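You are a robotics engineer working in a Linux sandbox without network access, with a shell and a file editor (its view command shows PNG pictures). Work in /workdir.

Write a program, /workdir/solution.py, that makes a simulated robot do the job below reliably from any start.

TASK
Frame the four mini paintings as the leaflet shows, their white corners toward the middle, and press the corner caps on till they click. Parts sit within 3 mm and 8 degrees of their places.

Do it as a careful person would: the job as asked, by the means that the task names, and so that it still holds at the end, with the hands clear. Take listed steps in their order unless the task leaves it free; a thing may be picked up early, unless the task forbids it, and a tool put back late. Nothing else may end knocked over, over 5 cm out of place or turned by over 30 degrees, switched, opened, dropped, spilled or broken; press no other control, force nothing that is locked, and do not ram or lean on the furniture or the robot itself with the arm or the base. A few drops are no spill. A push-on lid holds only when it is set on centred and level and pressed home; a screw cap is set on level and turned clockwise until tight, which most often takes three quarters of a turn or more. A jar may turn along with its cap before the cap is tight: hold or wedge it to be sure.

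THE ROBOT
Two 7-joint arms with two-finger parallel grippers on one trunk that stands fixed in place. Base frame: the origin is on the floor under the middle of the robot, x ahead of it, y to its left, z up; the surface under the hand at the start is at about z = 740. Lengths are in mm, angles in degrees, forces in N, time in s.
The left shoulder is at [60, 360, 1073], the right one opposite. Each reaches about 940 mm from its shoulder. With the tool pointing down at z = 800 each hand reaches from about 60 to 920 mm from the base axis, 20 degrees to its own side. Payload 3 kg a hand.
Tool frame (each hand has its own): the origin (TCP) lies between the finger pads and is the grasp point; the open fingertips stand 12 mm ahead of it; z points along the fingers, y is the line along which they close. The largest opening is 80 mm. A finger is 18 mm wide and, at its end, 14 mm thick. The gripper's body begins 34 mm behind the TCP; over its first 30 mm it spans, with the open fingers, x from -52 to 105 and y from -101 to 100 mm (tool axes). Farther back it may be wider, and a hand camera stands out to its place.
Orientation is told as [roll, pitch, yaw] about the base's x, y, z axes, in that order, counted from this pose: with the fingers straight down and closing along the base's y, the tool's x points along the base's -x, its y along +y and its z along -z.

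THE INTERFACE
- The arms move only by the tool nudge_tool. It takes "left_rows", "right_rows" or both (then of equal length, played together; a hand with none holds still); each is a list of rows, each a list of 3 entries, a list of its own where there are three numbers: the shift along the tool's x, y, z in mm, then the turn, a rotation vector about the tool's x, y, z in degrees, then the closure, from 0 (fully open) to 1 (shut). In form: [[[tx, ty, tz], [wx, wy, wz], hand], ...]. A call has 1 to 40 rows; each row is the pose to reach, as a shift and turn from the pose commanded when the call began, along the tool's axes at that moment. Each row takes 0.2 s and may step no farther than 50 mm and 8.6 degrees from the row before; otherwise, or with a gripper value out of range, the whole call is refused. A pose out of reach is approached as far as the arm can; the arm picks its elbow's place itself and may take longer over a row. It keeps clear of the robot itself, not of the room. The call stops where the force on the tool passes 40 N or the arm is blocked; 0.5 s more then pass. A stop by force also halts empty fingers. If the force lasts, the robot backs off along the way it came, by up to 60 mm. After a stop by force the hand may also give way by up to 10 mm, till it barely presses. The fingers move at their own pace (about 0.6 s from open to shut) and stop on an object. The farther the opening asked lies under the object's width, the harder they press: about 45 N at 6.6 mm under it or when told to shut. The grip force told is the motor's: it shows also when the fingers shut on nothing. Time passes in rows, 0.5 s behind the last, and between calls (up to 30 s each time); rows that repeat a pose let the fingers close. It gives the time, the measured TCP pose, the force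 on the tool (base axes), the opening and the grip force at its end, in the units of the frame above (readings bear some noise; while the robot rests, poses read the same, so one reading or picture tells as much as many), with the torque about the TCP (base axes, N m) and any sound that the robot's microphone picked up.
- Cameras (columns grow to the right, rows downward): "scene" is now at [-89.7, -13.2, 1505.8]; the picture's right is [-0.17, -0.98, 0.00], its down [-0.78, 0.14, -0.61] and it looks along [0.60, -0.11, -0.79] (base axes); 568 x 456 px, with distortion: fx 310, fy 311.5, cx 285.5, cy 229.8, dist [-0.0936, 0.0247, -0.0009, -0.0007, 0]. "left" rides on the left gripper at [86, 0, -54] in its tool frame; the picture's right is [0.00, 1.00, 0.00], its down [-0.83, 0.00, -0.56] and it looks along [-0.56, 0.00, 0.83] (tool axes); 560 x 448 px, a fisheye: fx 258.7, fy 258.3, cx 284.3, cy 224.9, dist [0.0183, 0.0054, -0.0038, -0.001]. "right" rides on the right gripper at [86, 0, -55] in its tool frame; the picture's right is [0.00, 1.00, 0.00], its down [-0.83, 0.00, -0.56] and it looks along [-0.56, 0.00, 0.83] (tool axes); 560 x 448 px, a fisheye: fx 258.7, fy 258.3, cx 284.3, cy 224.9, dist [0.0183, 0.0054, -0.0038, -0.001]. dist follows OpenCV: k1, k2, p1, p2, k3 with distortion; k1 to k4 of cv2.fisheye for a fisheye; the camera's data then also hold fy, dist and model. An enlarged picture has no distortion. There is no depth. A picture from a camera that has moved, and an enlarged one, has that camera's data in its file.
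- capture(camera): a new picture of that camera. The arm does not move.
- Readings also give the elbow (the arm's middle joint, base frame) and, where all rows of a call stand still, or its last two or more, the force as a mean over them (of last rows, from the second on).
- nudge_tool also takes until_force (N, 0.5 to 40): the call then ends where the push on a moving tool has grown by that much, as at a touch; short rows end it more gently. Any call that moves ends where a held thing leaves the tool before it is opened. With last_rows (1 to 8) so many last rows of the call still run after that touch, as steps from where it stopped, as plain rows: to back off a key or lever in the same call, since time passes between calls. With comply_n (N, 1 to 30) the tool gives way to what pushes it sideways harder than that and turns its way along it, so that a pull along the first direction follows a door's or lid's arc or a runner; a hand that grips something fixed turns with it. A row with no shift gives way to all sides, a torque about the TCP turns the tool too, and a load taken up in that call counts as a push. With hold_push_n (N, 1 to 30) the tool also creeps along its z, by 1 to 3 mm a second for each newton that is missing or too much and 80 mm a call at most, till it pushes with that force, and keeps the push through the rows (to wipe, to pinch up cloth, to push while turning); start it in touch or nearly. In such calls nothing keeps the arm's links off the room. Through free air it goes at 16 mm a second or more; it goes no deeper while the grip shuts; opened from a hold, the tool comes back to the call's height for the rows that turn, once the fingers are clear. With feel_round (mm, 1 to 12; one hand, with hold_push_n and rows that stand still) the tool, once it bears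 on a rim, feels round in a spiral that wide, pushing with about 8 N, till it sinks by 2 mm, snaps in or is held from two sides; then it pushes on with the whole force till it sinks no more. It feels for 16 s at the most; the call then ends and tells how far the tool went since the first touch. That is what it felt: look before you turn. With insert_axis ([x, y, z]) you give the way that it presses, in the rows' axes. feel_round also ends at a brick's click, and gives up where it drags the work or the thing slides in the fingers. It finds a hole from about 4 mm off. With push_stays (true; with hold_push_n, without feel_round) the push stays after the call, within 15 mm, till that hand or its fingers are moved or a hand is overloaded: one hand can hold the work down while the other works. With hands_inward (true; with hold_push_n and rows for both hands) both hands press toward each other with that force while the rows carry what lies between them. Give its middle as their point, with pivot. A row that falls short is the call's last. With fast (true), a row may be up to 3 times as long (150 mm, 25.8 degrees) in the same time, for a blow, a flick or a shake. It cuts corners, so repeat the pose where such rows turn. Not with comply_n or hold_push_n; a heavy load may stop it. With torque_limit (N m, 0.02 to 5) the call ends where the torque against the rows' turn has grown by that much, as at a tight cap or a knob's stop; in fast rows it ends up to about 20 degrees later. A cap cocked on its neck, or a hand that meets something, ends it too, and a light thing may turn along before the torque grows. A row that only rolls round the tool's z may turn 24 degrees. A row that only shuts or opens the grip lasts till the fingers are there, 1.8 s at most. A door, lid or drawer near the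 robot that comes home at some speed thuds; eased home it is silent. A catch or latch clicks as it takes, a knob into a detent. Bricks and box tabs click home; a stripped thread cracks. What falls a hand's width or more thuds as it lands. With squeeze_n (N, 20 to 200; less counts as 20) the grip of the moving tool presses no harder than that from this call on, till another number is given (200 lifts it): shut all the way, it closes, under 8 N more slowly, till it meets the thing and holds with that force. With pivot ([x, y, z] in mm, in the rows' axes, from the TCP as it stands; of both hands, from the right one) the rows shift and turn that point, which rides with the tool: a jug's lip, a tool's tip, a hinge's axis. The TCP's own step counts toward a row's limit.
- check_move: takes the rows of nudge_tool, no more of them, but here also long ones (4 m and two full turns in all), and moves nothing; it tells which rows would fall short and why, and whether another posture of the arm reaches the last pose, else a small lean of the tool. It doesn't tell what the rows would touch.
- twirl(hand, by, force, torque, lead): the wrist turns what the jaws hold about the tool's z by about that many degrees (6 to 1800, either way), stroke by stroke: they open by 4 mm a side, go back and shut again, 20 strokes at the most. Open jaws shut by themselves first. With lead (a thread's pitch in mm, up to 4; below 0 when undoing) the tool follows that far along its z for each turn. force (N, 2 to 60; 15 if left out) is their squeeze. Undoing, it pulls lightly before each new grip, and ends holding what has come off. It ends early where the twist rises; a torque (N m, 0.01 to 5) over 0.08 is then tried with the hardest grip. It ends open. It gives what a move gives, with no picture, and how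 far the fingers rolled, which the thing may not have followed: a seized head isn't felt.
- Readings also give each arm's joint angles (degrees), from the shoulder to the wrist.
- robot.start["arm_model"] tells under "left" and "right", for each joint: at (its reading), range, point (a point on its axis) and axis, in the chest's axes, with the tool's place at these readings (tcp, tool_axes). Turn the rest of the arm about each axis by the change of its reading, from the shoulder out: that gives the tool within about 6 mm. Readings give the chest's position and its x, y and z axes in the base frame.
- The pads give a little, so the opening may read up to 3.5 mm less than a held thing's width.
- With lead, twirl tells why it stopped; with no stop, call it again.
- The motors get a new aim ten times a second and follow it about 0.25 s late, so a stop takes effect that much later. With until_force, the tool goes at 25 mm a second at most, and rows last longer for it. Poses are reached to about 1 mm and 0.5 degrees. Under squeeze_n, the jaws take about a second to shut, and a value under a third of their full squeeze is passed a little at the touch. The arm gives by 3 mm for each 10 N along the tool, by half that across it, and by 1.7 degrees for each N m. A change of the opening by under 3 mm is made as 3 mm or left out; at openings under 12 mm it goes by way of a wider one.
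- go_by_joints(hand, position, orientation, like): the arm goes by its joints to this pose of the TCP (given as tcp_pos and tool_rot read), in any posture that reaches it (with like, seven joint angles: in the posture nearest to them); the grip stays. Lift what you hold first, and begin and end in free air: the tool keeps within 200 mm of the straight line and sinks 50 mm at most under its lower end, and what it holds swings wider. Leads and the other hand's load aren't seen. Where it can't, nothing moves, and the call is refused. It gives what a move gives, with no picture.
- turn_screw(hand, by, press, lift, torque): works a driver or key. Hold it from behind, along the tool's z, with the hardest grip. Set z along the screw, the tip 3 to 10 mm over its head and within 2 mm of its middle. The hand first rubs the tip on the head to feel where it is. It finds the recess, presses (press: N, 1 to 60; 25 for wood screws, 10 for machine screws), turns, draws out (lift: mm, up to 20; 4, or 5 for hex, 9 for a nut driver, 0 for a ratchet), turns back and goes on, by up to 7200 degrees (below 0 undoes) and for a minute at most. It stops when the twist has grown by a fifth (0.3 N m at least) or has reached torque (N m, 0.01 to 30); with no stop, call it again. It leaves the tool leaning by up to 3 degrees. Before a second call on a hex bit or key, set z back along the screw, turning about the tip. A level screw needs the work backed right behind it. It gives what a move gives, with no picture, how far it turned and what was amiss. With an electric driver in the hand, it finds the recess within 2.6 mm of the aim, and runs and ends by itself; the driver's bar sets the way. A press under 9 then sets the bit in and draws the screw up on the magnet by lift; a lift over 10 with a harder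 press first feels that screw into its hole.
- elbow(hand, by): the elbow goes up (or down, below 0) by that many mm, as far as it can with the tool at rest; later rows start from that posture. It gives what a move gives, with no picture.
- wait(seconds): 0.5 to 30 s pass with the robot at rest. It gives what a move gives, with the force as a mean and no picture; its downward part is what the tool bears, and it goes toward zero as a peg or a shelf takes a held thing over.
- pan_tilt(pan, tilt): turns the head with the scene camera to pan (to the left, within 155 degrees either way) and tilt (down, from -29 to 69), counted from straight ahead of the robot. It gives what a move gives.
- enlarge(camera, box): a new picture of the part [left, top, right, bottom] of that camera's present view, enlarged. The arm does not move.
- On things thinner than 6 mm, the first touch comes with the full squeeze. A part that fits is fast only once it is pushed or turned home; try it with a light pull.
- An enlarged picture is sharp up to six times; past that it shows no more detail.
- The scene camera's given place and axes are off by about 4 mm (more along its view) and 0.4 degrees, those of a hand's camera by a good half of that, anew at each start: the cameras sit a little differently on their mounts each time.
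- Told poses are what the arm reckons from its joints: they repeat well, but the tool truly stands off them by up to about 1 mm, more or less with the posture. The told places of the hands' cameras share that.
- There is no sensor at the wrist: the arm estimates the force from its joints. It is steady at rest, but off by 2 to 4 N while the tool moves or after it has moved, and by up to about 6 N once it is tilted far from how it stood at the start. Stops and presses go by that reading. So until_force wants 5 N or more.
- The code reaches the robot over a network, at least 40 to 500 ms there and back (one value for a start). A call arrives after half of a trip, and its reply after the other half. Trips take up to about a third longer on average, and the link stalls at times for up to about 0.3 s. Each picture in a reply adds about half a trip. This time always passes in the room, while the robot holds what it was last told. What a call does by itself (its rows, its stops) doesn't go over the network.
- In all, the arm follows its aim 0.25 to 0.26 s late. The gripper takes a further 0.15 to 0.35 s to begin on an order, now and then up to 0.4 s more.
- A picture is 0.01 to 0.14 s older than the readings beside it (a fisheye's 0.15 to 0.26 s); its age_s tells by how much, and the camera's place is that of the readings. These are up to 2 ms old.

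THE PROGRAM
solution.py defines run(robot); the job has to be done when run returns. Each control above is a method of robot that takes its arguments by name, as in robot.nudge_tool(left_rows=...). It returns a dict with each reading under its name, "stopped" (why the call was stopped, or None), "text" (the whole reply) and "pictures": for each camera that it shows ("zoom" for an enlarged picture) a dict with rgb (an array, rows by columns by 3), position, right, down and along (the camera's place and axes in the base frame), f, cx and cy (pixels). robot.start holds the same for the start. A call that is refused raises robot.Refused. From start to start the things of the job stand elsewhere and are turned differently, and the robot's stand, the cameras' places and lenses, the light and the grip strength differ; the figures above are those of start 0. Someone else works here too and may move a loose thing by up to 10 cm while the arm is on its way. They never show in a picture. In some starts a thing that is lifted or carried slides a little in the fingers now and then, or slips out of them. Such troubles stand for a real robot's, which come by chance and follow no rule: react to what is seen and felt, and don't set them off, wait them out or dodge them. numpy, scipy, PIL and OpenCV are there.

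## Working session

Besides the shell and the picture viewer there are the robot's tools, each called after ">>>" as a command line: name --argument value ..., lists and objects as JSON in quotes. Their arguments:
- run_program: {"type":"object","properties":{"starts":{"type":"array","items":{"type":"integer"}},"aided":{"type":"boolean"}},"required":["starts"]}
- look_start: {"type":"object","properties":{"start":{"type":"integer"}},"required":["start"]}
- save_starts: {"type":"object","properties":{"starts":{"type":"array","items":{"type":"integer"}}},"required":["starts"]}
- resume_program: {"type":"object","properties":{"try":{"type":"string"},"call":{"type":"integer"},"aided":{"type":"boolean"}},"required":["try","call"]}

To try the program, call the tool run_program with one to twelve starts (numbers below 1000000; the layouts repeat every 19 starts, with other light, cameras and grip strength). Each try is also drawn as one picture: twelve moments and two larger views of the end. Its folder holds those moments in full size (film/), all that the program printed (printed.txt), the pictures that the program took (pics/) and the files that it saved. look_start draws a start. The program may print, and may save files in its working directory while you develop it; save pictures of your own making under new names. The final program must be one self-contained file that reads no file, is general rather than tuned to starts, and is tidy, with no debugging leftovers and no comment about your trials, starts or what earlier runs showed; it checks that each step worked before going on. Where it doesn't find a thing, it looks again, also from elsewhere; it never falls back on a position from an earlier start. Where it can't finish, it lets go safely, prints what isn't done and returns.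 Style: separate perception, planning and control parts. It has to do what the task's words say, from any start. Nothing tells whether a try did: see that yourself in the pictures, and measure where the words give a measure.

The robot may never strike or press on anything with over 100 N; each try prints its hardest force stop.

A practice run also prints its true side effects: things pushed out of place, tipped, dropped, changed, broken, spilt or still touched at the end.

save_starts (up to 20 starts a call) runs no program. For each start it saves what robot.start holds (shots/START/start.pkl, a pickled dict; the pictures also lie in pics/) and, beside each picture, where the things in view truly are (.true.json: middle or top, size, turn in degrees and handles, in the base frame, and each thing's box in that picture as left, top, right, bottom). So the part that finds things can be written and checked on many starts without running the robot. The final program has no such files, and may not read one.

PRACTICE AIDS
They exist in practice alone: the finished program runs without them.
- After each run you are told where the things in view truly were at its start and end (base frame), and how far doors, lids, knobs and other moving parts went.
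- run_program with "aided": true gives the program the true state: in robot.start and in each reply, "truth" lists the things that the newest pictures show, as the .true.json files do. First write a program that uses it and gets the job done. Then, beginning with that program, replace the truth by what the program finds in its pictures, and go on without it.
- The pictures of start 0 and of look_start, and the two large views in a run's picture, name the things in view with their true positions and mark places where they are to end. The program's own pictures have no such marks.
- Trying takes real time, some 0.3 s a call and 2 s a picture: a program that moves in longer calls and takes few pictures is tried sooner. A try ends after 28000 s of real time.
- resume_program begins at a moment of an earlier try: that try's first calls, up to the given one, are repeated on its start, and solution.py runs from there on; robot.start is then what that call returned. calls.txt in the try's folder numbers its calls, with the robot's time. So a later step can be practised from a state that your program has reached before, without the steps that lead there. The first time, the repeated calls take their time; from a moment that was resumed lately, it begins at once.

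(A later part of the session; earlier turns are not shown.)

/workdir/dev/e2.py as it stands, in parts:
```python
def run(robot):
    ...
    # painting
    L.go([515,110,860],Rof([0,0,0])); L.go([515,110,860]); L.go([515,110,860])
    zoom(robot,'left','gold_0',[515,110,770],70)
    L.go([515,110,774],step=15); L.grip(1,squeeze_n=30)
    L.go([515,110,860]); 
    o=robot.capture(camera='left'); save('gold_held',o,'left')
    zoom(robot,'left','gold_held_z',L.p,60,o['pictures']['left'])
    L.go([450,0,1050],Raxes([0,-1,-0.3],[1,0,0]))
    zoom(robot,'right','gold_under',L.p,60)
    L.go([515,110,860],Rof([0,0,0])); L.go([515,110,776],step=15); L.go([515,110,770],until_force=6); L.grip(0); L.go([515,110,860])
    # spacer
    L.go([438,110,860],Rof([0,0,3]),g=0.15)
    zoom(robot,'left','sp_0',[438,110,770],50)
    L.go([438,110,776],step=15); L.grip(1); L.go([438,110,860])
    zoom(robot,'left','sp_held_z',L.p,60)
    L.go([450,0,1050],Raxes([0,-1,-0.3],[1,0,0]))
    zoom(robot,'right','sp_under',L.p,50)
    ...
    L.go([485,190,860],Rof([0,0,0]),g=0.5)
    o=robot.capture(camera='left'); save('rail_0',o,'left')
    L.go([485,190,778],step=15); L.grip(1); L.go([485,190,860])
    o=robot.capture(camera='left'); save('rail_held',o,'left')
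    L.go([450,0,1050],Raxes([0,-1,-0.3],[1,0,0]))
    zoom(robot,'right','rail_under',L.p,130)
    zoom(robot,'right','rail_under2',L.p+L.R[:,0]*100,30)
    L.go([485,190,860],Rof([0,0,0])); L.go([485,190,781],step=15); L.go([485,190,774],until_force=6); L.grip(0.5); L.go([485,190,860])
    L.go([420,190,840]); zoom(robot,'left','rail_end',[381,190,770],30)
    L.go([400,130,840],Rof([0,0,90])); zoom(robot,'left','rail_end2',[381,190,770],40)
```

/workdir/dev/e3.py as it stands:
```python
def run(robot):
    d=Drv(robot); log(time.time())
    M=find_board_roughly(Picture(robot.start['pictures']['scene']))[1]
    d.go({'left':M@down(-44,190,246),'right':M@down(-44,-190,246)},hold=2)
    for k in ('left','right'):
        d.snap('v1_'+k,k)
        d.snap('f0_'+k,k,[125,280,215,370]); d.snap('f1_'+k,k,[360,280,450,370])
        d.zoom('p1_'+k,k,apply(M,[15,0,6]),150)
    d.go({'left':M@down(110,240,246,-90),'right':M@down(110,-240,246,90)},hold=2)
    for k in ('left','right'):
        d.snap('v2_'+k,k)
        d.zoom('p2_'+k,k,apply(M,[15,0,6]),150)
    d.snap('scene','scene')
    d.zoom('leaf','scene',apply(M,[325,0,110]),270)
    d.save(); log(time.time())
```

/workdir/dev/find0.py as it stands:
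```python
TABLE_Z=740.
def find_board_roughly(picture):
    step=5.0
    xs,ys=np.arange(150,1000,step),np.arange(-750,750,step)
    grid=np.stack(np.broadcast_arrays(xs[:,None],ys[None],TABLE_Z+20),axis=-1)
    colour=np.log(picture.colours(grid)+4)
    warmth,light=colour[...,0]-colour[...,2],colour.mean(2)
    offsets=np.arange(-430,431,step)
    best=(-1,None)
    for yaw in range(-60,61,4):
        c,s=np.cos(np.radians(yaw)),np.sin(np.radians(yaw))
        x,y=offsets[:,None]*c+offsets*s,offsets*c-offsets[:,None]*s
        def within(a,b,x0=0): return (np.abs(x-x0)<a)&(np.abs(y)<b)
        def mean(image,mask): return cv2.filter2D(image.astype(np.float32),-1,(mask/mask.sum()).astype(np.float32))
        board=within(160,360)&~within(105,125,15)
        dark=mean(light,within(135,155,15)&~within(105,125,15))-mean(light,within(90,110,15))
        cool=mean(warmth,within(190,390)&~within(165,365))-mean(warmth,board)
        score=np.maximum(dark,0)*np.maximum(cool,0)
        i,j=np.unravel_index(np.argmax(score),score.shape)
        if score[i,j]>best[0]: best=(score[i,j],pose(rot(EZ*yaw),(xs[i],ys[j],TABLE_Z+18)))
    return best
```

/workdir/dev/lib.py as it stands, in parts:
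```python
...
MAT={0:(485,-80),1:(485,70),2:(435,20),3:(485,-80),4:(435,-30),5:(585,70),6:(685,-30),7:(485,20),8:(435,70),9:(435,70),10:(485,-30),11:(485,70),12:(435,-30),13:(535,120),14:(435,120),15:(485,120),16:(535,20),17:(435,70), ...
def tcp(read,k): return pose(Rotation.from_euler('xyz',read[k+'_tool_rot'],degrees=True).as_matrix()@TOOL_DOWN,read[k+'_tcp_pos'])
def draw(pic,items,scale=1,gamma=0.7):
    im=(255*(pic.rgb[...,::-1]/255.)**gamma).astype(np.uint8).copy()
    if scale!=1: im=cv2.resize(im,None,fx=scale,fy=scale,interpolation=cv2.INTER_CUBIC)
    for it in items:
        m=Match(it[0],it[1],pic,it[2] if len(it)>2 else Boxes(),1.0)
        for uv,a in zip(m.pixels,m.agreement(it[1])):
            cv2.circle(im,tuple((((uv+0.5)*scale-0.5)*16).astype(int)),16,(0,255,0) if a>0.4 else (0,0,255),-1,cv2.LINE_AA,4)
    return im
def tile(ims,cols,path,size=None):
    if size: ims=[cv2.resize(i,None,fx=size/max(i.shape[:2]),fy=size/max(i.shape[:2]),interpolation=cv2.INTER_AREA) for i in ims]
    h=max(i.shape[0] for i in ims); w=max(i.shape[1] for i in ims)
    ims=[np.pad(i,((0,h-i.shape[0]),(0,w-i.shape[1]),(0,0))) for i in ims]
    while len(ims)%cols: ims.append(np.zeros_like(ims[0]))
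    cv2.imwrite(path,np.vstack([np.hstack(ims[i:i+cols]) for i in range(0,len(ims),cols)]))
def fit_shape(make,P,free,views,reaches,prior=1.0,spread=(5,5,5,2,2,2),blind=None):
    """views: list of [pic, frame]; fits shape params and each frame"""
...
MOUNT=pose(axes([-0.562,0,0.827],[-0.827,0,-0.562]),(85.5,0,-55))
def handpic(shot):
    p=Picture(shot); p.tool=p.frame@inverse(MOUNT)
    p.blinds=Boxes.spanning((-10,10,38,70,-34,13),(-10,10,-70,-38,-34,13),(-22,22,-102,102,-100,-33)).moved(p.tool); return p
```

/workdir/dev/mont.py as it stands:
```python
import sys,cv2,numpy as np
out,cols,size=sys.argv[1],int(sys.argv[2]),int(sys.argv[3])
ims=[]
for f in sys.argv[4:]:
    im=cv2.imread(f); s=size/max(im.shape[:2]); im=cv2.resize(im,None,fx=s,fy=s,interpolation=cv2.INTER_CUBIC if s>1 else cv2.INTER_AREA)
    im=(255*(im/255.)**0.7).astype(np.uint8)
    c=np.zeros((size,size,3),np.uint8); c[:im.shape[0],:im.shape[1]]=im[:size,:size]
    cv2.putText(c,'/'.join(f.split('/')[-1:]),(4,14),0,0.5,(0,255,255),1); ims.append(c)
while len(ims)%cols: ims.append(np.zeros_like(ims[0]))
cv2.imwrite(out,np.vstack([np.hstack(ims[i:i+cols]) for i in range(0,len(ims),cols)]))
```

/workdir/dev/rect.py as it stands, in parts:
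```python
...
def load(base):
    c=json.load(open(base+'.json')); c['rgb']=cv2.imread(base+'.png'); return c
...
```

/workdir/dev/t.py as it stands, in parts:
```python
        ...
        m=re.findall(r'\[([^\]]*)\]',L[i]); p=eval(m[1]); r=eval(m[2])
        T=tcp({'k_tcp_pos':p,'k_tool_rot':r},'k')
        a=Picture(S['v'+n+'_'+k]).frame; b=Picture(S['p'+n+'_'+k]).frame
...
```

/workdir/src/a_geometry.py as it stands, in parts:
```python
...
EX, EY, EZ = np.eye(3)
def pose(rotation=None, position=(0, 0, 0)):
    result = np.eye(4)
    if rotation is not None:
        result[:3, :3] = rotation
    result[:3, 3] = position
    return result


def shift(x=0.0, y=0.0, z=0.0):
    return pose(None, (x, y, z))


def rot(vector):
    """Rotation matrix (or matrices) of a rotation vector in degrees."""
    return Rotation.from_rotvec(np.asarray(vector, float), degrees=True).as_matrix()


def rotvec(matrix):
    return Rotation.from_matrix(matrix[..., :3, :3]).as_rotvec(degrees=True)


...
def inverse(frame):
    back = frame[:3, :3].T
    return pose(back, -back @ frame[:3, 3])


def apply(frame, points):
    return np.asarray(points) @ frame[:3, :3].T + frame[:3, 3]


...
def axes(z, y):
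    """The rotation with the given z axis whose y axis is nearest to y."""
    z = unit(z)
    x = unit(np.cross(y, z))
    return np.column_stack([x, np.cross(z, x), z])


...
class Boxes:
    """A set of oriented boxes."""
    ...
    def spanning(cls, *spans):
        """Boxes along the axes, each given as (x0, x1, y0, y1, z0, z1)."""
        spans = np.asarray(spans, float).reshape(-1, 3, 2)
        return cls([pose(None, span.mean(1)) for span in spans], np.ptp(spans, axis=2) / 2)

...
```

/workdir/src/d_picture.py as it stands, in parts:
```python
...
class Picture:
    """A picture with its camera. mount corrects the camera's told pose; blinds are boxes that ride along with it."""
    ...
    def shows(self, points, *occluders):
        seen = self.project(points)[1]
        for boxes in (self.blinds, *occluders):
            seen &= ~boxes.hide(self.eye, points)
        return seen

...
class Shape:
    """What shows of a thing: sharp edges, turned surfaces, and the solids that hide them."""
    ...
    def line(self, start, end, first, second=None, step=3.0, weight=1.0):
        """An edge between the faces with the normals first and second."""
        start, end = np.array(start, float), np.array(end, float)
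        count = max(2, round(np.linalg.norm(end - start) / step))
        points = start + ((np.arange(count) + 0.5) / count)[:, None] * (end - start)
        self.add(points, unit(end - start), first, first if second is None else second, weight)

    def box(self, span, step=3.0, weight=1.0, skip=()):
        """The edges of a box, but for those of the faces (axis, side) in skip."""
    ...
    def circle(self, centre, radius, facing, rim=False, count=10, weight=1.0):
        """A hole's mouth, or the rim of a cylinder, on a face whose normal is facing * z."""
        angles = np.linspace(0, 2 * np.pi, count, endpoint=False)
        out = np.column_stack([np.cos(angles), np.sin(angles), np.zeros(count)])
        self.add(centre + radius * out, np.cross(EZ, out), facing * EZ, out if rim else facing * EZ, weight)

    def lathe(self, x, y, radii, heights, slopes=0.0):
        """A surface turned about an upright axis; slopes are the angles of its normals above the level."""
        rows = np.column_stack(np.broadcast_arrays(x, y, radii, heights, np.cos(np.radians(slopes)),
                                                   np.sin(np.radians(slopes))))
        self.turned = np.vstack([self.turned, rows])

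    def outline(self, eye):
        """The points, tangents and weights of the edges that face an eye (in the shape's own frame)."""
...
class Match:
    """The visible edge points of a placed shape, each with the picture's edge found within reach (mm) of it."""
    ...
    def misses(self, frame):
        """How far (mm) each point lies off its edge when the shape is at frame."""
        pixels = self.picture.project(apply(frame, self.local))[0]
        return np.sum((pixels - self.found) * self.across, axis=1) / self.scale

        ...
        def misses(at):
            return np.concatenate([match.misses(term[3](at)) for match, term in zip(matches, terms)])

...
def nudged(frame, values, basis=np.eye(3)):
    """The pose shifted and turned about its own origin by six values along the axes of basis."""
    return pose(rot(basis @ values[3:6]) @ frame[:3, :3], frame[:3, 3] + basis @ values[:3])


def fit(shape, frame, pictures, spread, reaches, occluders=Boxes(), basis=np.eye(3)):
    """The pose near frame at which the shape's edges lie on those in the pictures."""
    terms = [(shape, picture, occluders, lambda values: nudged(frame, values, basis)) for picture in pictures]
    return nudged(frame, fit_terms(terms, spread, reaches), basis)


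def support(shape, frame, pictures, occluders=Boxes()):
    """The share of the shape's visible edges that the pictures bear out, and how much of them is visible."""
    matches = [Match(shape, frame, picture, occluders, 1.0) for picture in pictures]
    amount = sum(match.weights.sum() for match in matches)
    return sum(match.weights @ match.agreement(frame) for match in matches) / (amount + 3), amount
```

```bash
cd /workdir && cat > dev/m_fing.py <<'E'
exec(open('dev/lib.py').read())
def make(P):
    sh=Shape()
    for s in (-1,1):
        yb=s*P['yb']
        sh.line((P['xw'],yb,P['zt']+1),(P['xw'],yb,9),EX,step=0.7)
        sh.line((P['xw']-1,s*P['yc'],P['zt']),(1-P['xw'],s*P['yc'],P['zt']),-EZ,step=0.7)
        sh.line((P['xw'],s*41,P['tip']),(P['xw'],s*47.5,P['tip']),EX,step=0.35)
        sh.line((-P['xw'],s*41,P['zt']),(-P['xw'],s*47.5,P['zt']),-EZ,step=0.35)
    return sh
P=dict(yb=48.6,yc=48.6,zt=-6,xw=9,tip=12)
views=[]
for s in range(10):
    S=pickle.load(open(f'runs/004_start{s}/shots.pkl','rb'))
    for k in ('left','right'):
        pics=[Picture(S[n+k]) for n in ('f0_','f1_')]
        T0=pics[0].frame@inverse(pose(MOUNT[:3,:3],(85.6,0,-55.6 if k=='left' else -54.3)))
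        views.append([pics,T0,T0])
def fitall(P,reaches):
    for v in views: v[1]=fit(make(P),v[1],v[0],(3,3,3,.02,.02,.02),reaches)
fitall(P,(6,4,2,1,0.5))
from scipy.optimize import least_squares
for it in range(3):
    Ms=[[Match(make(P),v[1],p,Boxes(),0.5) for p in v[0]] for v in views]
    keys=['yb','yc','zt']
    def res(x):
        Q={**P,**dict(zip(keys,x))}; sh=make(Q); out=[]
        for i,(v,ms) in enumerate(zip(views,Ms)):
            T=nudged(v[1],np.r_[x[3+3*i:6+3*i],0,0,0])
            for m in ms:
                loc=sh.outline(apply(inverse(v[1]),m.picture.eye))[0]
                if len(loc)!=len(m0[id(m)]): raise
                m.local=loc[m0[id(m)]]; out.append(m.misses(T)*np.sqrt(m.strength)/0.3)
            out.append((T[:3,3]-v[2][:3,3])/2.3)
        return np.concatenate(out)
    m0={id(m):m.picture.shows(apply(v[1],make(P).outline(apply(inverse(v[1]),m.picture.eye))[0]),Boxes()) for v,ms in zip(views,Ms) for m in ms}
    try:
        r=least_squares(res,np.r_[[P[k] for k in keys],np.zeros(60)],loss='soft_l1')
    except Exception as e: print('x',e); break
    P.update(zip(keys,r.x[:3])); fitall(P,(1,0.5)); print(P)
D=np.array([(inverse(v[2])@v[1])[:3,3] for v in views]); print(D,D.mean(0),D.std(0))
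print([round(support(make(P),v[1],v[0])[0],2) for v in views])
tile([draw(p,[(make(P),v[1])]) for v in views[:13:6] for p in v[0]],3,'v/a.png')
E
python3 dev/m_fing.py
```

```text
{'yb': np.float64(48.75887995069396), 'yc': np.float64(48.196230996738876), 'zt': np.float64(-6.178649388757538), 'xw': 9, 'tip': 12}
{'yb': np.float64(48.77332969835635), 'yc': np.float64(48.140281495334804), 'zt': np.float64(-6.162434194775894), 'xw': 9, 'tip': 12}
{'yb': np.float64(48.81209991940115), 'yc': np.float64(48.16667039225109), 'zt': np.float64(-6.116159459901749), 'xw': 9, 'tip': 12}
[[ 1.83  0.96 -2.71]
 [ 4.79  1.69 -0.85]
 [-0.56  3.94  0.63]
 [-0.51  0.63  1.3 ]
 [-0.35 -1.07 -0.17]
 [ 1.14 -1.58 -3.53]
 [-3.64 -1.02  1.91]
 [-0.29  0.98 -1.1 ]
 [-3.38  1.08  0.08]
 [ 2.38 -0.32  0.83]
 [-1.86 -1.64  2.17]
 [ 4.73  0.15 -1.21]
 [-2.15 -2.88  4.09]
 [-1.54  0.89  2.34]
 [ 2.46 -0.01 -1.1 ]
 [ 3.87  1.32 -2.87]
 [-1.85  0.44 -1.75]
 [-0.99 -0.98  2.14]
 [ 0.97 -2.2  -0.98]
 [-0.29  1.34 -0.69]] [ 0.24  0.09 -0.07] [2.42 1.54 1.94]
[np.float64(0.85), np.float64(0.75), np.float64(0.74), np.float64(0.73), np.float64(0.71), np.float64(0.76), np.float64(0.84), np.float64(0.81), np.float64(0.78), np.float64(0.75), np.float64(0.8), np.float64(0.83), np.float64(0.63), np.float64(0.71), np.float64(0.76), np.float64(0.76), np.float64(0.72), np.float64(0.81), np.float64(0.84), np.float64(0.85)]
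```

View /workdir/v/a.png

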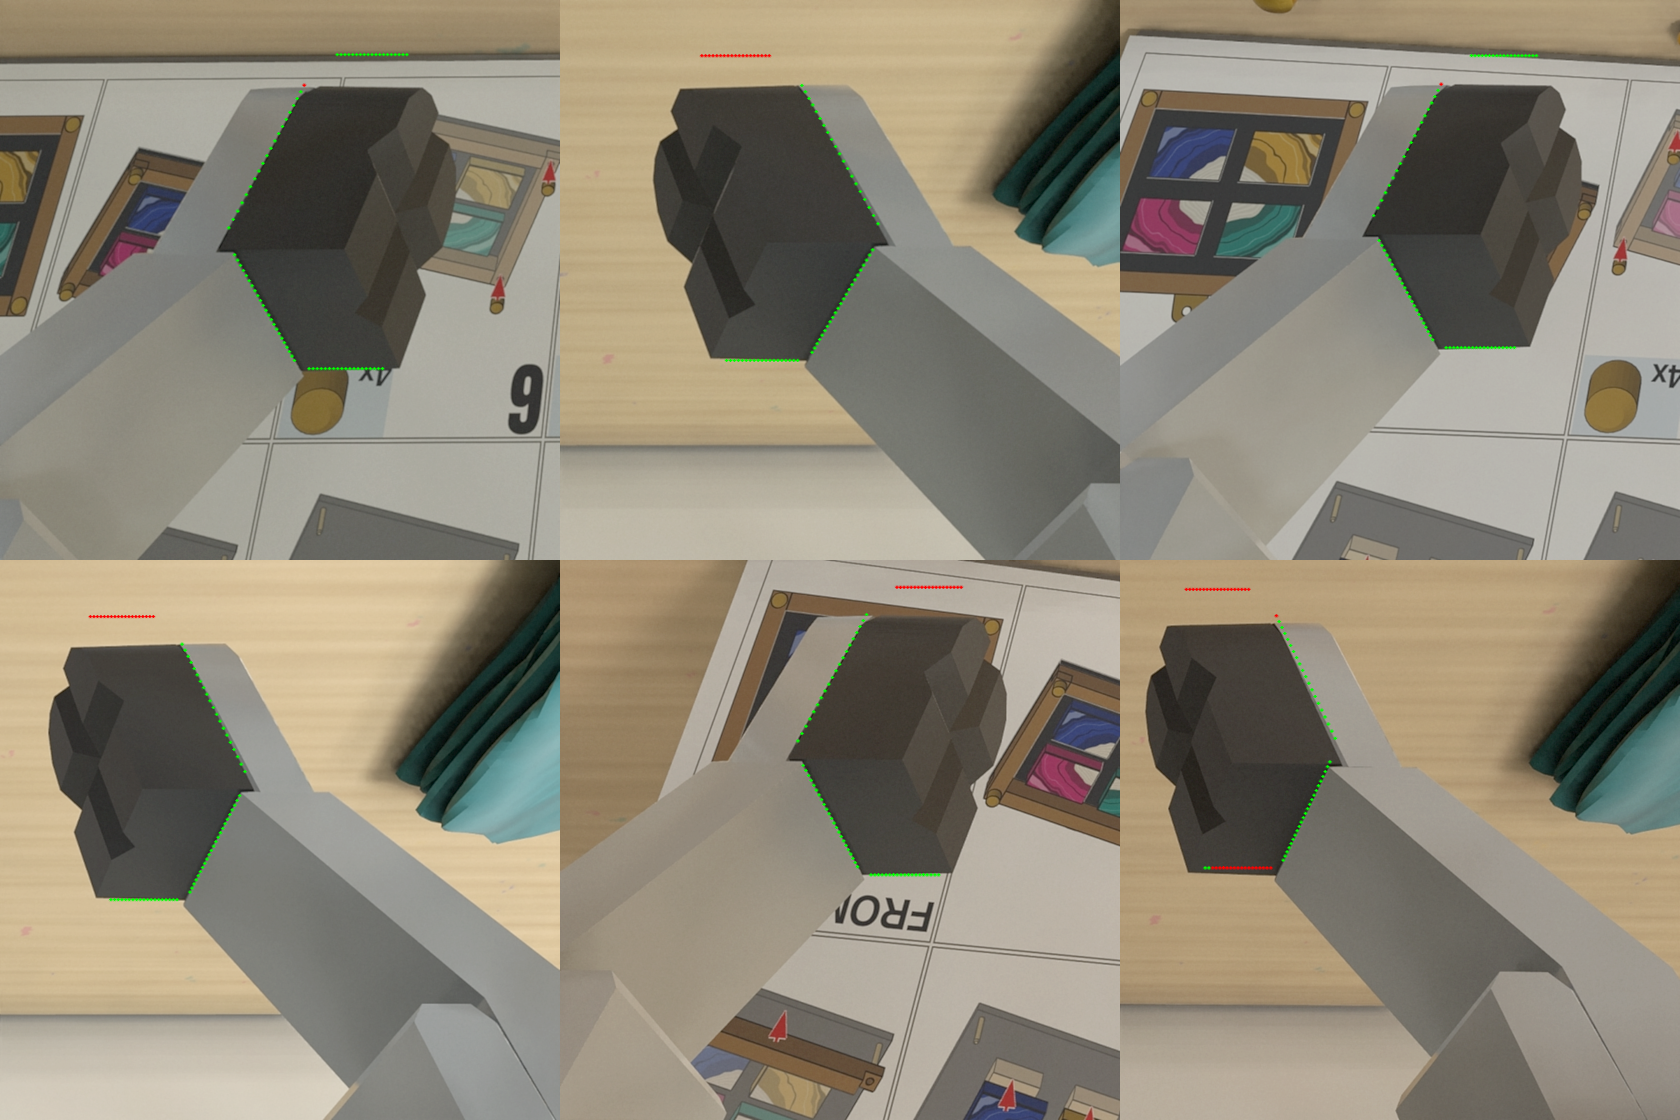

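```bash
cd /workdir && R=runs/003_start0 && python3 dev/mont.py v/a.png 3 600 $R/hand_c.png $R/hand_d.png $R/hand_e.png; python3 - <<'E'
import pickle
for n in 'cde':
    p=pickle.load(open(f'runs/003_start0/hand_{n}.pkl','rb')); print({k:v for k,v in p.items() if k not in('rgb','read')})
E
```

```text
{'position': array([ 449.4, -287.3, 1094.7]), 'right': array([ 1.    , -0.0016, -0.0022]), 'down': array([-0.0027, -0.7151, -0.699 ]), 'along': array([-4.000e-04,  6.990e-01, -7.151e-01]), 'f': 1066.1, 'cx': 281.4, 'cy': 1021.2, 'age_s': 0.239}
{'position': array([ 449.4, -287.3, 1094.7]), 'right': array([ 1.    , -0.0016, -0.0022]), 'down': array([-0.0027, -0.7152, -0.699 ]), 'along': array([-4.000e-04,  6.990e-01, -7.152e-01]), 'f': 1066.1, 'cx': 281.4, 'cy': 1021.2, 'age_s': 0.246}
{'position': array([ 449.4, -287.3, 1094.7]), 'right': array([ 1.    , -0.0016, -0.0022]), 'down': array([-0.0027, -0.7152, -0.699 ]), 'along': array([-4.000e-04,  6.990e-01, -7.152e-01]), 'f': 1080.2, 'cx': 281.4, 'cy': 1027.3, 'age_s': 0.231}
```

View /workdir/v/a.png

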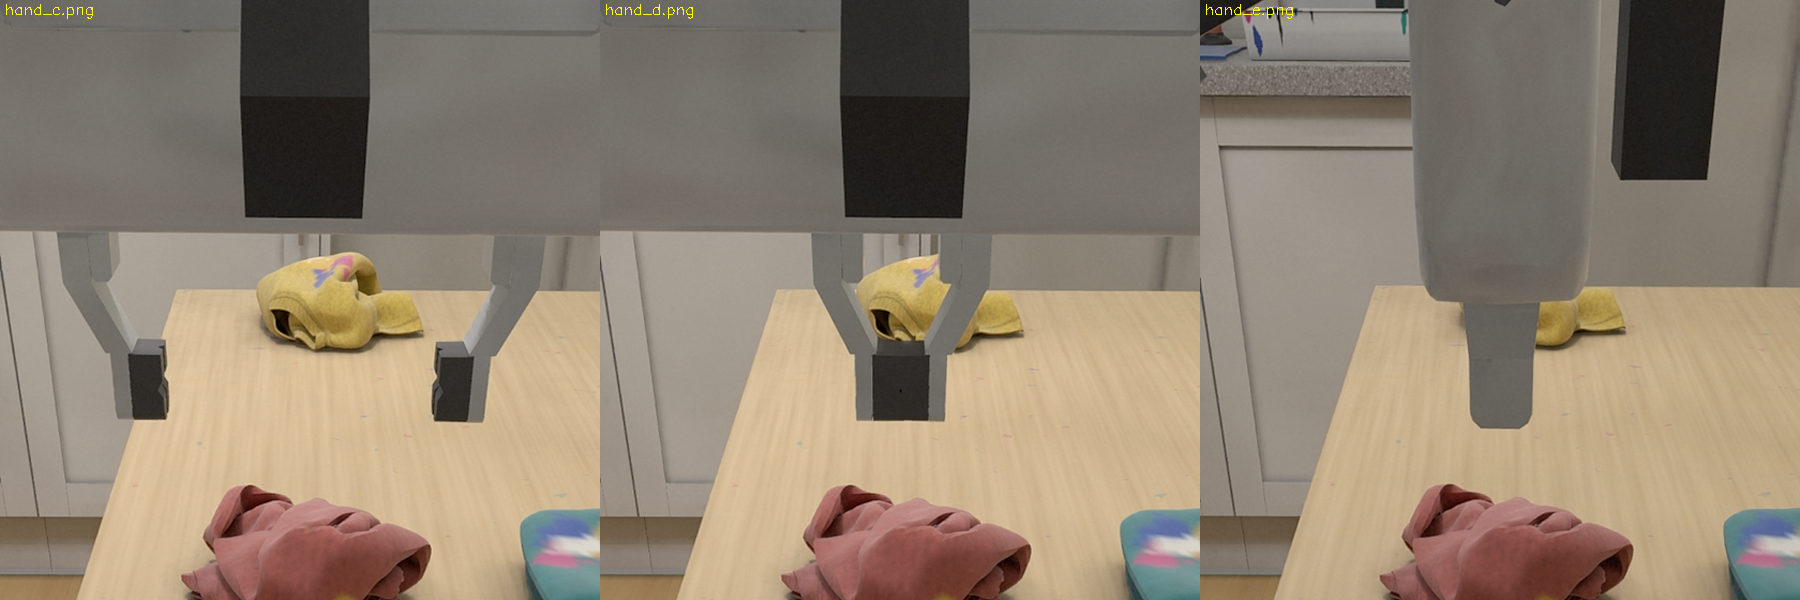

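```bash
cd /workdir && python3 - <<'E'
s=open('dev/m_fing.py').read()
s=s.replace("P=dict(yb=48.6,yc=48.6,zt=-6,xw=9,tip=12)","P=dict(yb=48.8,yc=48.2,zt=-5.8,xw=8.75,tip=9.0)").replace("keys=['yb','yc','zt']","keys=['yb','yc','tip']").replace("(P['xw'],yb,9)","(P['xw'],yb,7)")
s+='''
exec(open('dev/m_panel.py').read().split('P=dict')[0].split('\\n',1)[1].replace('def make','def panel'))
PP=dict(a=93.9,b=114,h=8,jx=101.7,jy=121.7,jh=7.4,qx=84,qy=104,qr=2.9,qh=40,px=34,py=44,pd=14,pr=2.9,ph=20,mx=0)
E=[]
for i,v in enumerate(views):
    s,k=i//2,('left','right')[i%2]
    S=pickle.load(open(f'runs/004_start{s}/shots.pkl','rb'))
    cam=v[0][0].frame; m=inverse(cam)@v[2]@inverse(v[1])@cam
    for n in '12':
        pics=[Picture(S[a+n+'_'+k],m) for a in 'vp']
        for p in pics: p.blinds=handpic(S['v'+n+'_'+k]).blinds
        T0=pose(None,(MAT[s][0]+15,MAT[s][1],758))
        T=fit(panel(PP),T0,pics,(5,5,5,1,1,1),(8,4,2,1.5,1.5))
        tool=pics[0].frame@inverse(MOUNT)
        # error of the tool's position as seen from the panel, in tool axes
        e=tool[:3,:3].T@(apply(T0@inverse(T),tool[:3,3])-tool[:3,3])
        E.append(np.r_[e,rotvec(inverse(T0)@T)@tool[:3,:3],T[:3,3]-T0[:3,3]]); print(s,k,n,E[-1])
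print(np.mean(E,0),np.std(E,0))
'''
open('dev/m_fing.py','w').write(s)
E
python3 dev/m_fing.py
```

```text
{'yb': np.float64(49.21676533515529), 'yc': np.float64(48.21965793014344), 'zt': -5.8, 'xw': 8.75, 'tip': np.float64(9.289268818544834)}
{'yb': np.float64(49.188357523686975), 'yc': np.float64(48.18940730703397), 'zt': -5.8, 'xw': 8.75, 'tip': np.float64(9.264633427313047)}
{'yb': np.float64(49.20024043339058), 'yc': np.float64(48.19884737268792), 'zt': -5.8, 'xw': 8.75, 'tip': np.float64(9.271812928361472)}
[[ 1.46  0.97 -3.  ]
 [ 4.46  1.7  -1.14]
 [-0.93  3.96  0.34]
 [-0.85  0.63  1.03]
 [-0.68 -1.08 -0.45]
 [ 0.85 -1.58 -3.79]
 [-3.98 -1.03  1.65]
 [-0.66  0.98 -1.38]
 [-3.44  1.11 -0.18]
 [ 2.01 -0.32  0.55]
 [-2.26 -1.65  1.89]
 [ 4.43  0.16 -1.49]
 [-2.57 -2.89  3.78]
 [-1.89  0.9   2.06]
 [ 2.66 -0.02 -1.37]
 [ 3.56  1.33 -3.15]
 [-2.19  0.44 -2.03]
 [-1.31 -0.98  1.86]
 [ 0.68 -2.21 -1.25]
 [-0.59  1.34 -0.96]] [-0.06  0.09 -0.35] [2.44 1.55 1.93]
[np.float64(0.97), np.float64(0.97), np.float64(0.94), np.float64(0.94), np.float64(0.91), np.float64(0.96), np.float64(0.97), np.float64(0.96), np.float64(0.88), np.float64(0.96), np.float64(0.93), np.float64(0.94), np.float64(0.78), np.float64(0.91), np.float64(0.83), np.float64(0.95), np.float64(0.93), np.float64(0.95), np.float64(0.97), np.float64(0.96)]
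0 left 1 [-1.02  0.34 -1.33  0.11  0.1  -0.05 -1.3  -0.75 -1.09]
0 left 2 [ 0.18  1.76 -0.96  0.07  0.01 -0.03 -1.93 -0.21 -0.86]
0 right 1 [-0.66 -0.49 -1.41  0.1   0.1   0.19 -0.47 -0.15 -1.88]
0 right 2 [ 1.08 -1.38 -1.23  0.14 -0.08  0.2   0.06  1.75 -1.13]
1 left 1 [ 1.91 -0.51 -1.08  0.02 -0.23 -0.17  3.46  0.64 -0.76]
1 left 2 [ 0.14 -0.72 -0.89 -0.12 -0.17 -0.22  2.17 -1.22 -0.33]
1 right 1 [ 1.02 -0.4  -0.59 -0.24  0.11  0.1   0.85  1.31  0.07]
1 right 2 [ 0.84  1.08 -0.31 -0.06  0.09  0.07  1.13  0.57 -0.59]
2 left 1 [ 0.51 -1.96 -1.02 -0.16 -0.29 -0.07  1.99  2.71 -1.28]
2 left 2 [-2.13  0.99 -0.52 -0.29 -0.27 -0.1   0.68  0.8   0.1 ]
2 right 1 [ 0.44 -1.08 -1.17 -0.08  0.01 -0.07  0.17  1.5  -0.91]
2 right 2 [ 1.85 -0.46 -0.87  0.06 -0.02 -0.1  -0.6   1.77 -0.89]
3 left 1 [ 2.08  0.95 -1.01  0.18  0.09  0.02  1.6  -1.77 -0.53]
3 left 2 [ 0.77 -0.45 -0.6   0.04 -0.1  -0.02  0.38 -1.25 -0.11]
3 right 1 [ 1.61  0.17 -0.47 -0.05 -0.    0.02  1.67  0.02 -0.3 ]
3 right 2 [ 0.22  0.92 -0.61 -0.02  0.   -0.02  0.75  0.17 -0.59]
4 left 1 [ 0.31  1.35 -1.35 -0.13  0.23  0.15 -1.2  -0.95 -2.07]
4 left 2 [ 1.84  0.87 -0.32 -0.2   0.11  0.13 -0.56 -1.16 -1.12]
4 right 1 [-0.17  1.17 -1.36 -0.05  0.23  0.05 -1.   -1.01 -1.45]
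4 right 2 [-0.39 -0.72 -0.83  0.04  0.28 -0.   -0.54 -1.63 -2.05]
5 left 1 [ 1.42 -0.51 -1.84  0.13  0.09  0.27  0.13 -0.3  -1.5 ]
5 left 2 [-0.18 -0.07 -1.39  0.13 -0.16  0.25 -1.53 -0.09 -0.47]
5 right 1 [ 0.68 -0.36 -1.22  0.2   0.15  0.28  0.97 -0.75 -2.02]
5 right 2 [ 0.99  0.64 -0.96  0.1  -0.02  0.24  2.06  1.47 -1.06]
6 left 1 [ 0.32 -1.23 -0.99 -0.41  0.24  0.08 -0.99  2.93 -2.62]
6 left 2 [-0.82  1.12 -1.11 -0.41  0.28  0.05  0.46  2.15 -2.9 ]
6 right 1 [-0.53 -1.44 -0.92  0.17 -0.12 -0.09 -0.32  0.84 -1.34]
6 right 2 [ 2.19 -0.54 -0.73  0.39 -0.22 -0.14  0.56  2.94 -0.36]
7 left 1 [ 2.71 -0.02 -1.03 -0.04  0.22 -0.2   2.4   0.44 -1.43]
7 left 2 [ 0.35 -1.65 -0.69  0.02  0.12 -0.23  2.47 -0.16 -1.15]
7 right 1 [ 1.43 -0.36 -0.77 -0.06  0.11 -0.27  0.05  0.91 -0.7 ]
7 right 2 [ 0.77  0.66 -0.55 -0.02 -0.01 -0.26 -0.53  0.39 -0.5 ]
8 left 1 [-0.74 -0.24 -1.11 -0.09 -0.03 -0.04 -0.48  0.7  -1.38]
8 left 2 [ 0.11  1.48 -1.22 -0.14  0.01 -0.06 -0.64 -0.15 -1.49]
8 right 1 [-0.29 -0.85  0.15 -0.13 -0.46 -0.05  1.54  1.44  1.13]
8 right 2 [ 5.11 -0.54  2.72  0.18  0.46 -0.01  0.23  3.11  0.41]
9 left 1 [-0.4  -1.21 -0.51  0.04  0.08 -0.03 -0.64  1.07 -0.46]
9 left 2 [-1.07  1.5  -0.48 -0.09 -0.03 -0.06 -0.88  0.83 -0.49]
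9 right 1 [-0.   -0.97 -1.11 -0.14  0.03 -0.37 -1.36  1.96 -0.67]
9 right 2 [ 1.06 -0.78 -0.94 -0.14  0.04 -0.36 -2.93  0.28 -0.86]
[ 0.59 -0.1  -0.82 -0.02  0.03 -0.02  0.2   0.53 -0.94] [1.25 0.97 0.68 0.16 0.18 0.16 1.35 1.27 0.78]
```

```bash
cd /workdir && cat > dev/m_parts.py <<'E'
exec(open('dev/lib.py').read())
def load(n):
    p=Picture(pickle.load(open(f'runs/003_start0/{n}.pkl','rb'))); p.tool=p.frame@inverse(MOUNT); return p
def fixmount(p):
    T0=p.frame@inverse(pose(MOUNT[:3,:3],(85.6,0,-55.6))); T1=T0@shift(1.46,0.97,-3.0)
    p.frame=T0@inverse(T1)@p.frame; p.eye=p.frame[:3,3]; p.tool=T0; return p
out=[]
def spacer(P):
    sh=Shape(Boxes.spanning((-26,26,-16,16,-10,10))); sh.box((-P['a'],P['a'],-P['b'],P['b'],-P['c'],P['c']),1.5)
    for s in (-1,1): sh.circle((s*P['d'],0,P['c']),P['r'],1,count=20)
    return sh
p=fixmount(load('sp_0')); P=dict(a=26,b=16,c=10,d=14,r=3.4)
v=[p,fit(spacer(P),pose(rot(EZ*-87),(438,110,768)),[p],(3,3,1,.3,.3,3),(5,3,2,1))]
print(v[1][:3,3],rotvec(v[1])); P=fit_shape(spacer,P,['b','c','d','r'],[v],(1,.7,.5,.5),spread=(3,3,3,.3,.3,1)); print(v[1][:3,3]); out.append(draw(p,[(spacer(P),v[1])]))
def cap(P):
    sh=Shape(); sh.circle((0,0,-6.75),P['r'],-1,rim=True,count=40); sh.circle((0,0,P['s']),P['r'],1,rim=True,count=40)
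    sh.lathe(0,0,P['r'],np.linspace(-6,3,8)); return sh
p=fixmount(load('cap_0')); P=dict(r=7.5,s=4.25)
v=[p,fit(cap(P),pose(None,(330,-61,764.75)),[p],(3,3,.3,.1,.1,.1),(4,2,1))]
P=fit_shape(cap,P,['r','s'],[v],(1,.7,.5,.5),spread=(3,3,.1,.1,.1,.1)); print(v[1][:3,3]); out.append(draw(p,[(cap(P),v[1])]))
def rail(P):
    sh=Shape(Boxes.spanning((-95,95,-9,9,-12,12),(-113,113,-9,9,-12,0)))
    sh.box((-P['m'],P['m'],-P['w'],P['w'],-12,12),1.5)
    for s in (-1,1):
        sh.box((*sorted((s*P['m'],s*113)),-P['w'],P['w'],-12,P['h']),1.5); sh.circle((s*P['d'],0,P['h']),P['r'],1,count=20)
    return sh
P=dict(m=95,w=9,h=0,d=104,r=3.75); vs=[]
for n in ('rail_end','rail_end2'):
    p=fixmount(load(n)); vs.append([p,fit(rail(P),pose(None,(485,190,770)),[p],(3,3,1,.3,.3,1),(4,2,1))])
P=fit_shape(rail,P,['m','h','d','r','w'],vs,(1,.7,.5,.5),spread=(3,3,.5,.2,.2,1))
for v in vs: print(v[1][:3,3]); out.append(draw(v[0],[(rail(P),v[1])]))
def paint(P):
    sh=Shape(); sh.box((-35,35,-25,25,-8,8),1.5)
    for s in (-1,1):
        for a,b,z in ((P['a'],P['b'],-8),(P['a2'],P['b2'],P['z2']),(P['a2'],P['b2'],P['z3'])):
            sh.line((s*a,-b+3,z),(s*a,b-3,z),-EZ,step=1.5); sh.line((-a+3,s*b,z),(a-3,s*b,z),-EZ,step=1.5)
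    return sh
p=load('gold_under'); P=dict(a=28.5,b=18.5,a2=26.5,b2=16.5,z2=-6,z3=2)
T=tcp({'k_tcp_pos':[450.1, 0.1, 1050.5],'k_tool_rot':[-0.1, -73.2, -89.8]},'k')@pose(axes(-EZ,EX),(0,0,8))
T=fit(paint(P),T,[p],(5,5,5,1,1,1),(8,5,3,2,1)); out.append(cv2.resize(draw(p,[(paint(P),T)],2)[330:930,240:840],(560,560)))
out.append(cv2.resize(draw(p,[],2)[330:930,240:840],(560,560)))
tile(out,3,'v/a.png')
E
python3 dev/m_parts.py
```

```text
[436.87 109.88 767.63] [ -0.08   0.03 -86.87]
{'b': (15.94, 0.06), 'c': (10.4, 0.12), 'd': (14.04, 0.05), 'r': (3.49, 0.04)}
[437.01 109.88 767.16]
{'r': (7.49, 0.03), 's': (4.35, 0.12)}
[328.76 -60.95 764.74]
{'m': (95.2, 0.07), 'h': (0.07, 0.06), 'd': (104.19, 0.06), 'r': (3.85, 0.04), 'w': (8.81, 0.04)}
[483.27 190.06 770.59]
[483.65 189.69 770.62]
```

View /workdir/v/a.png

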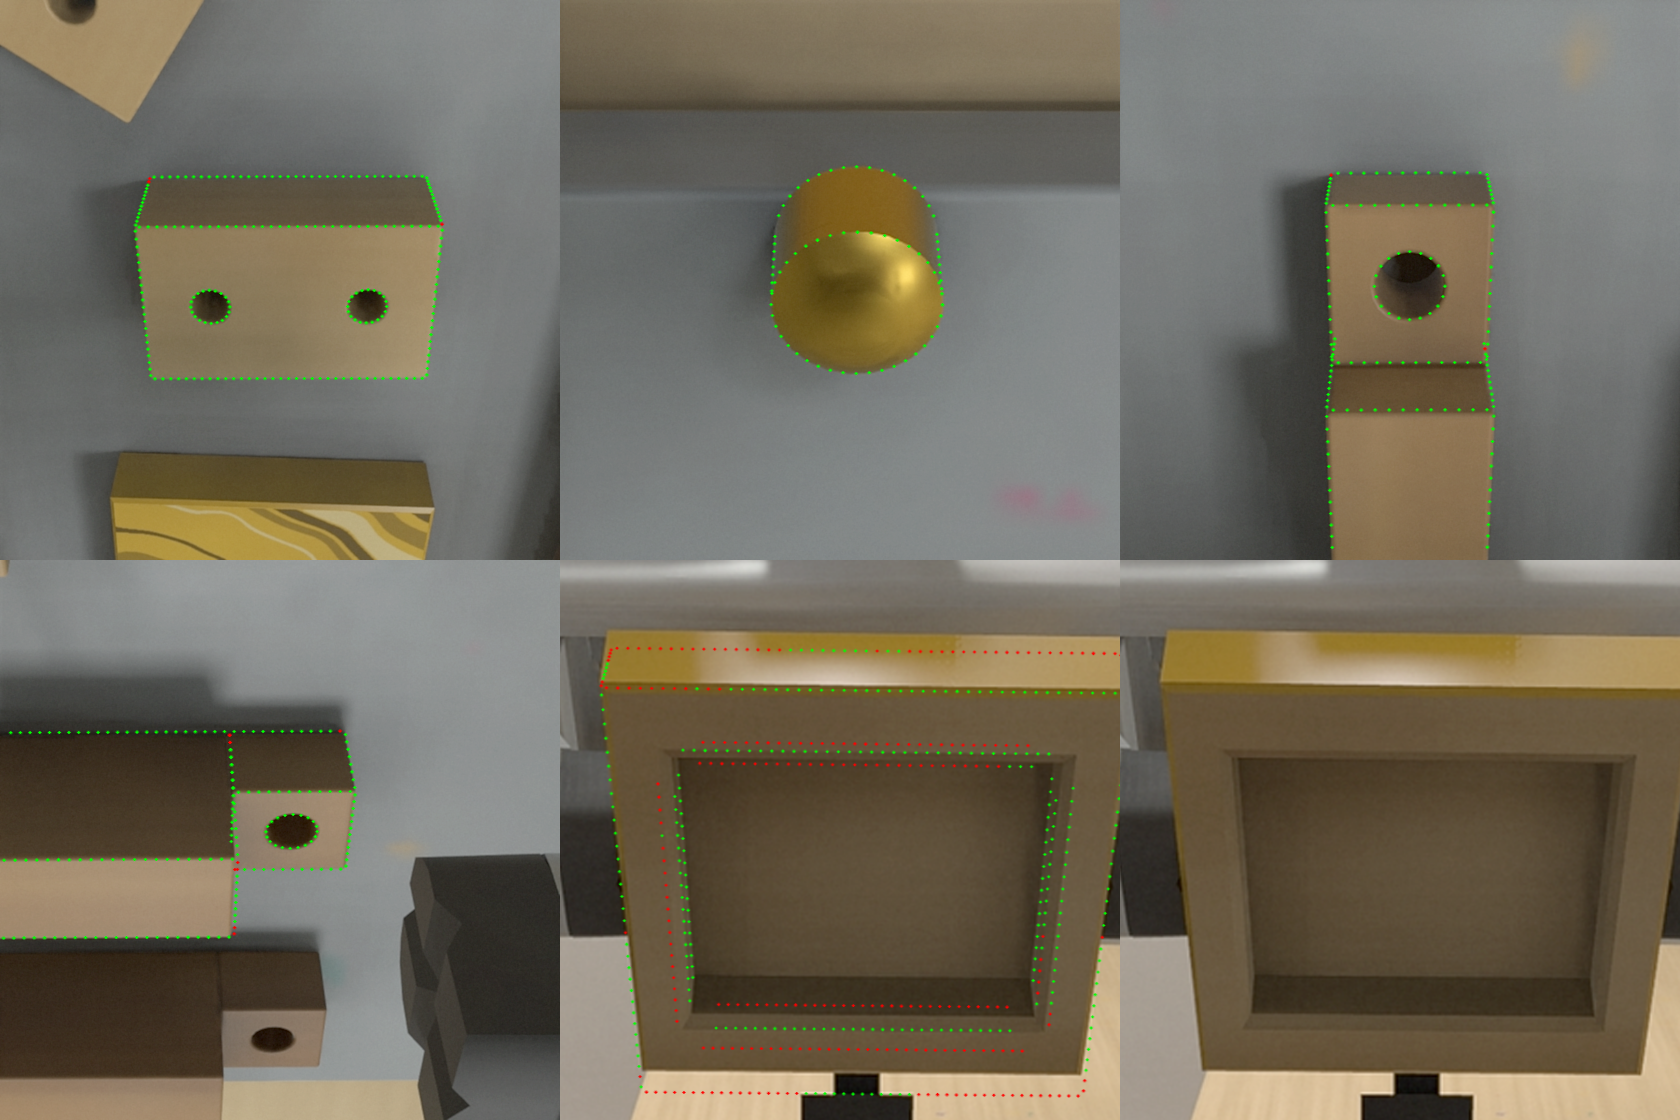

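```bash
cd /workdir
cat src/a_geometry.py src/c_robot.py src/d_picture.py dev/find0.py dev/drv.py dev/e3.py > solution.py
```

```text
(no output)
```

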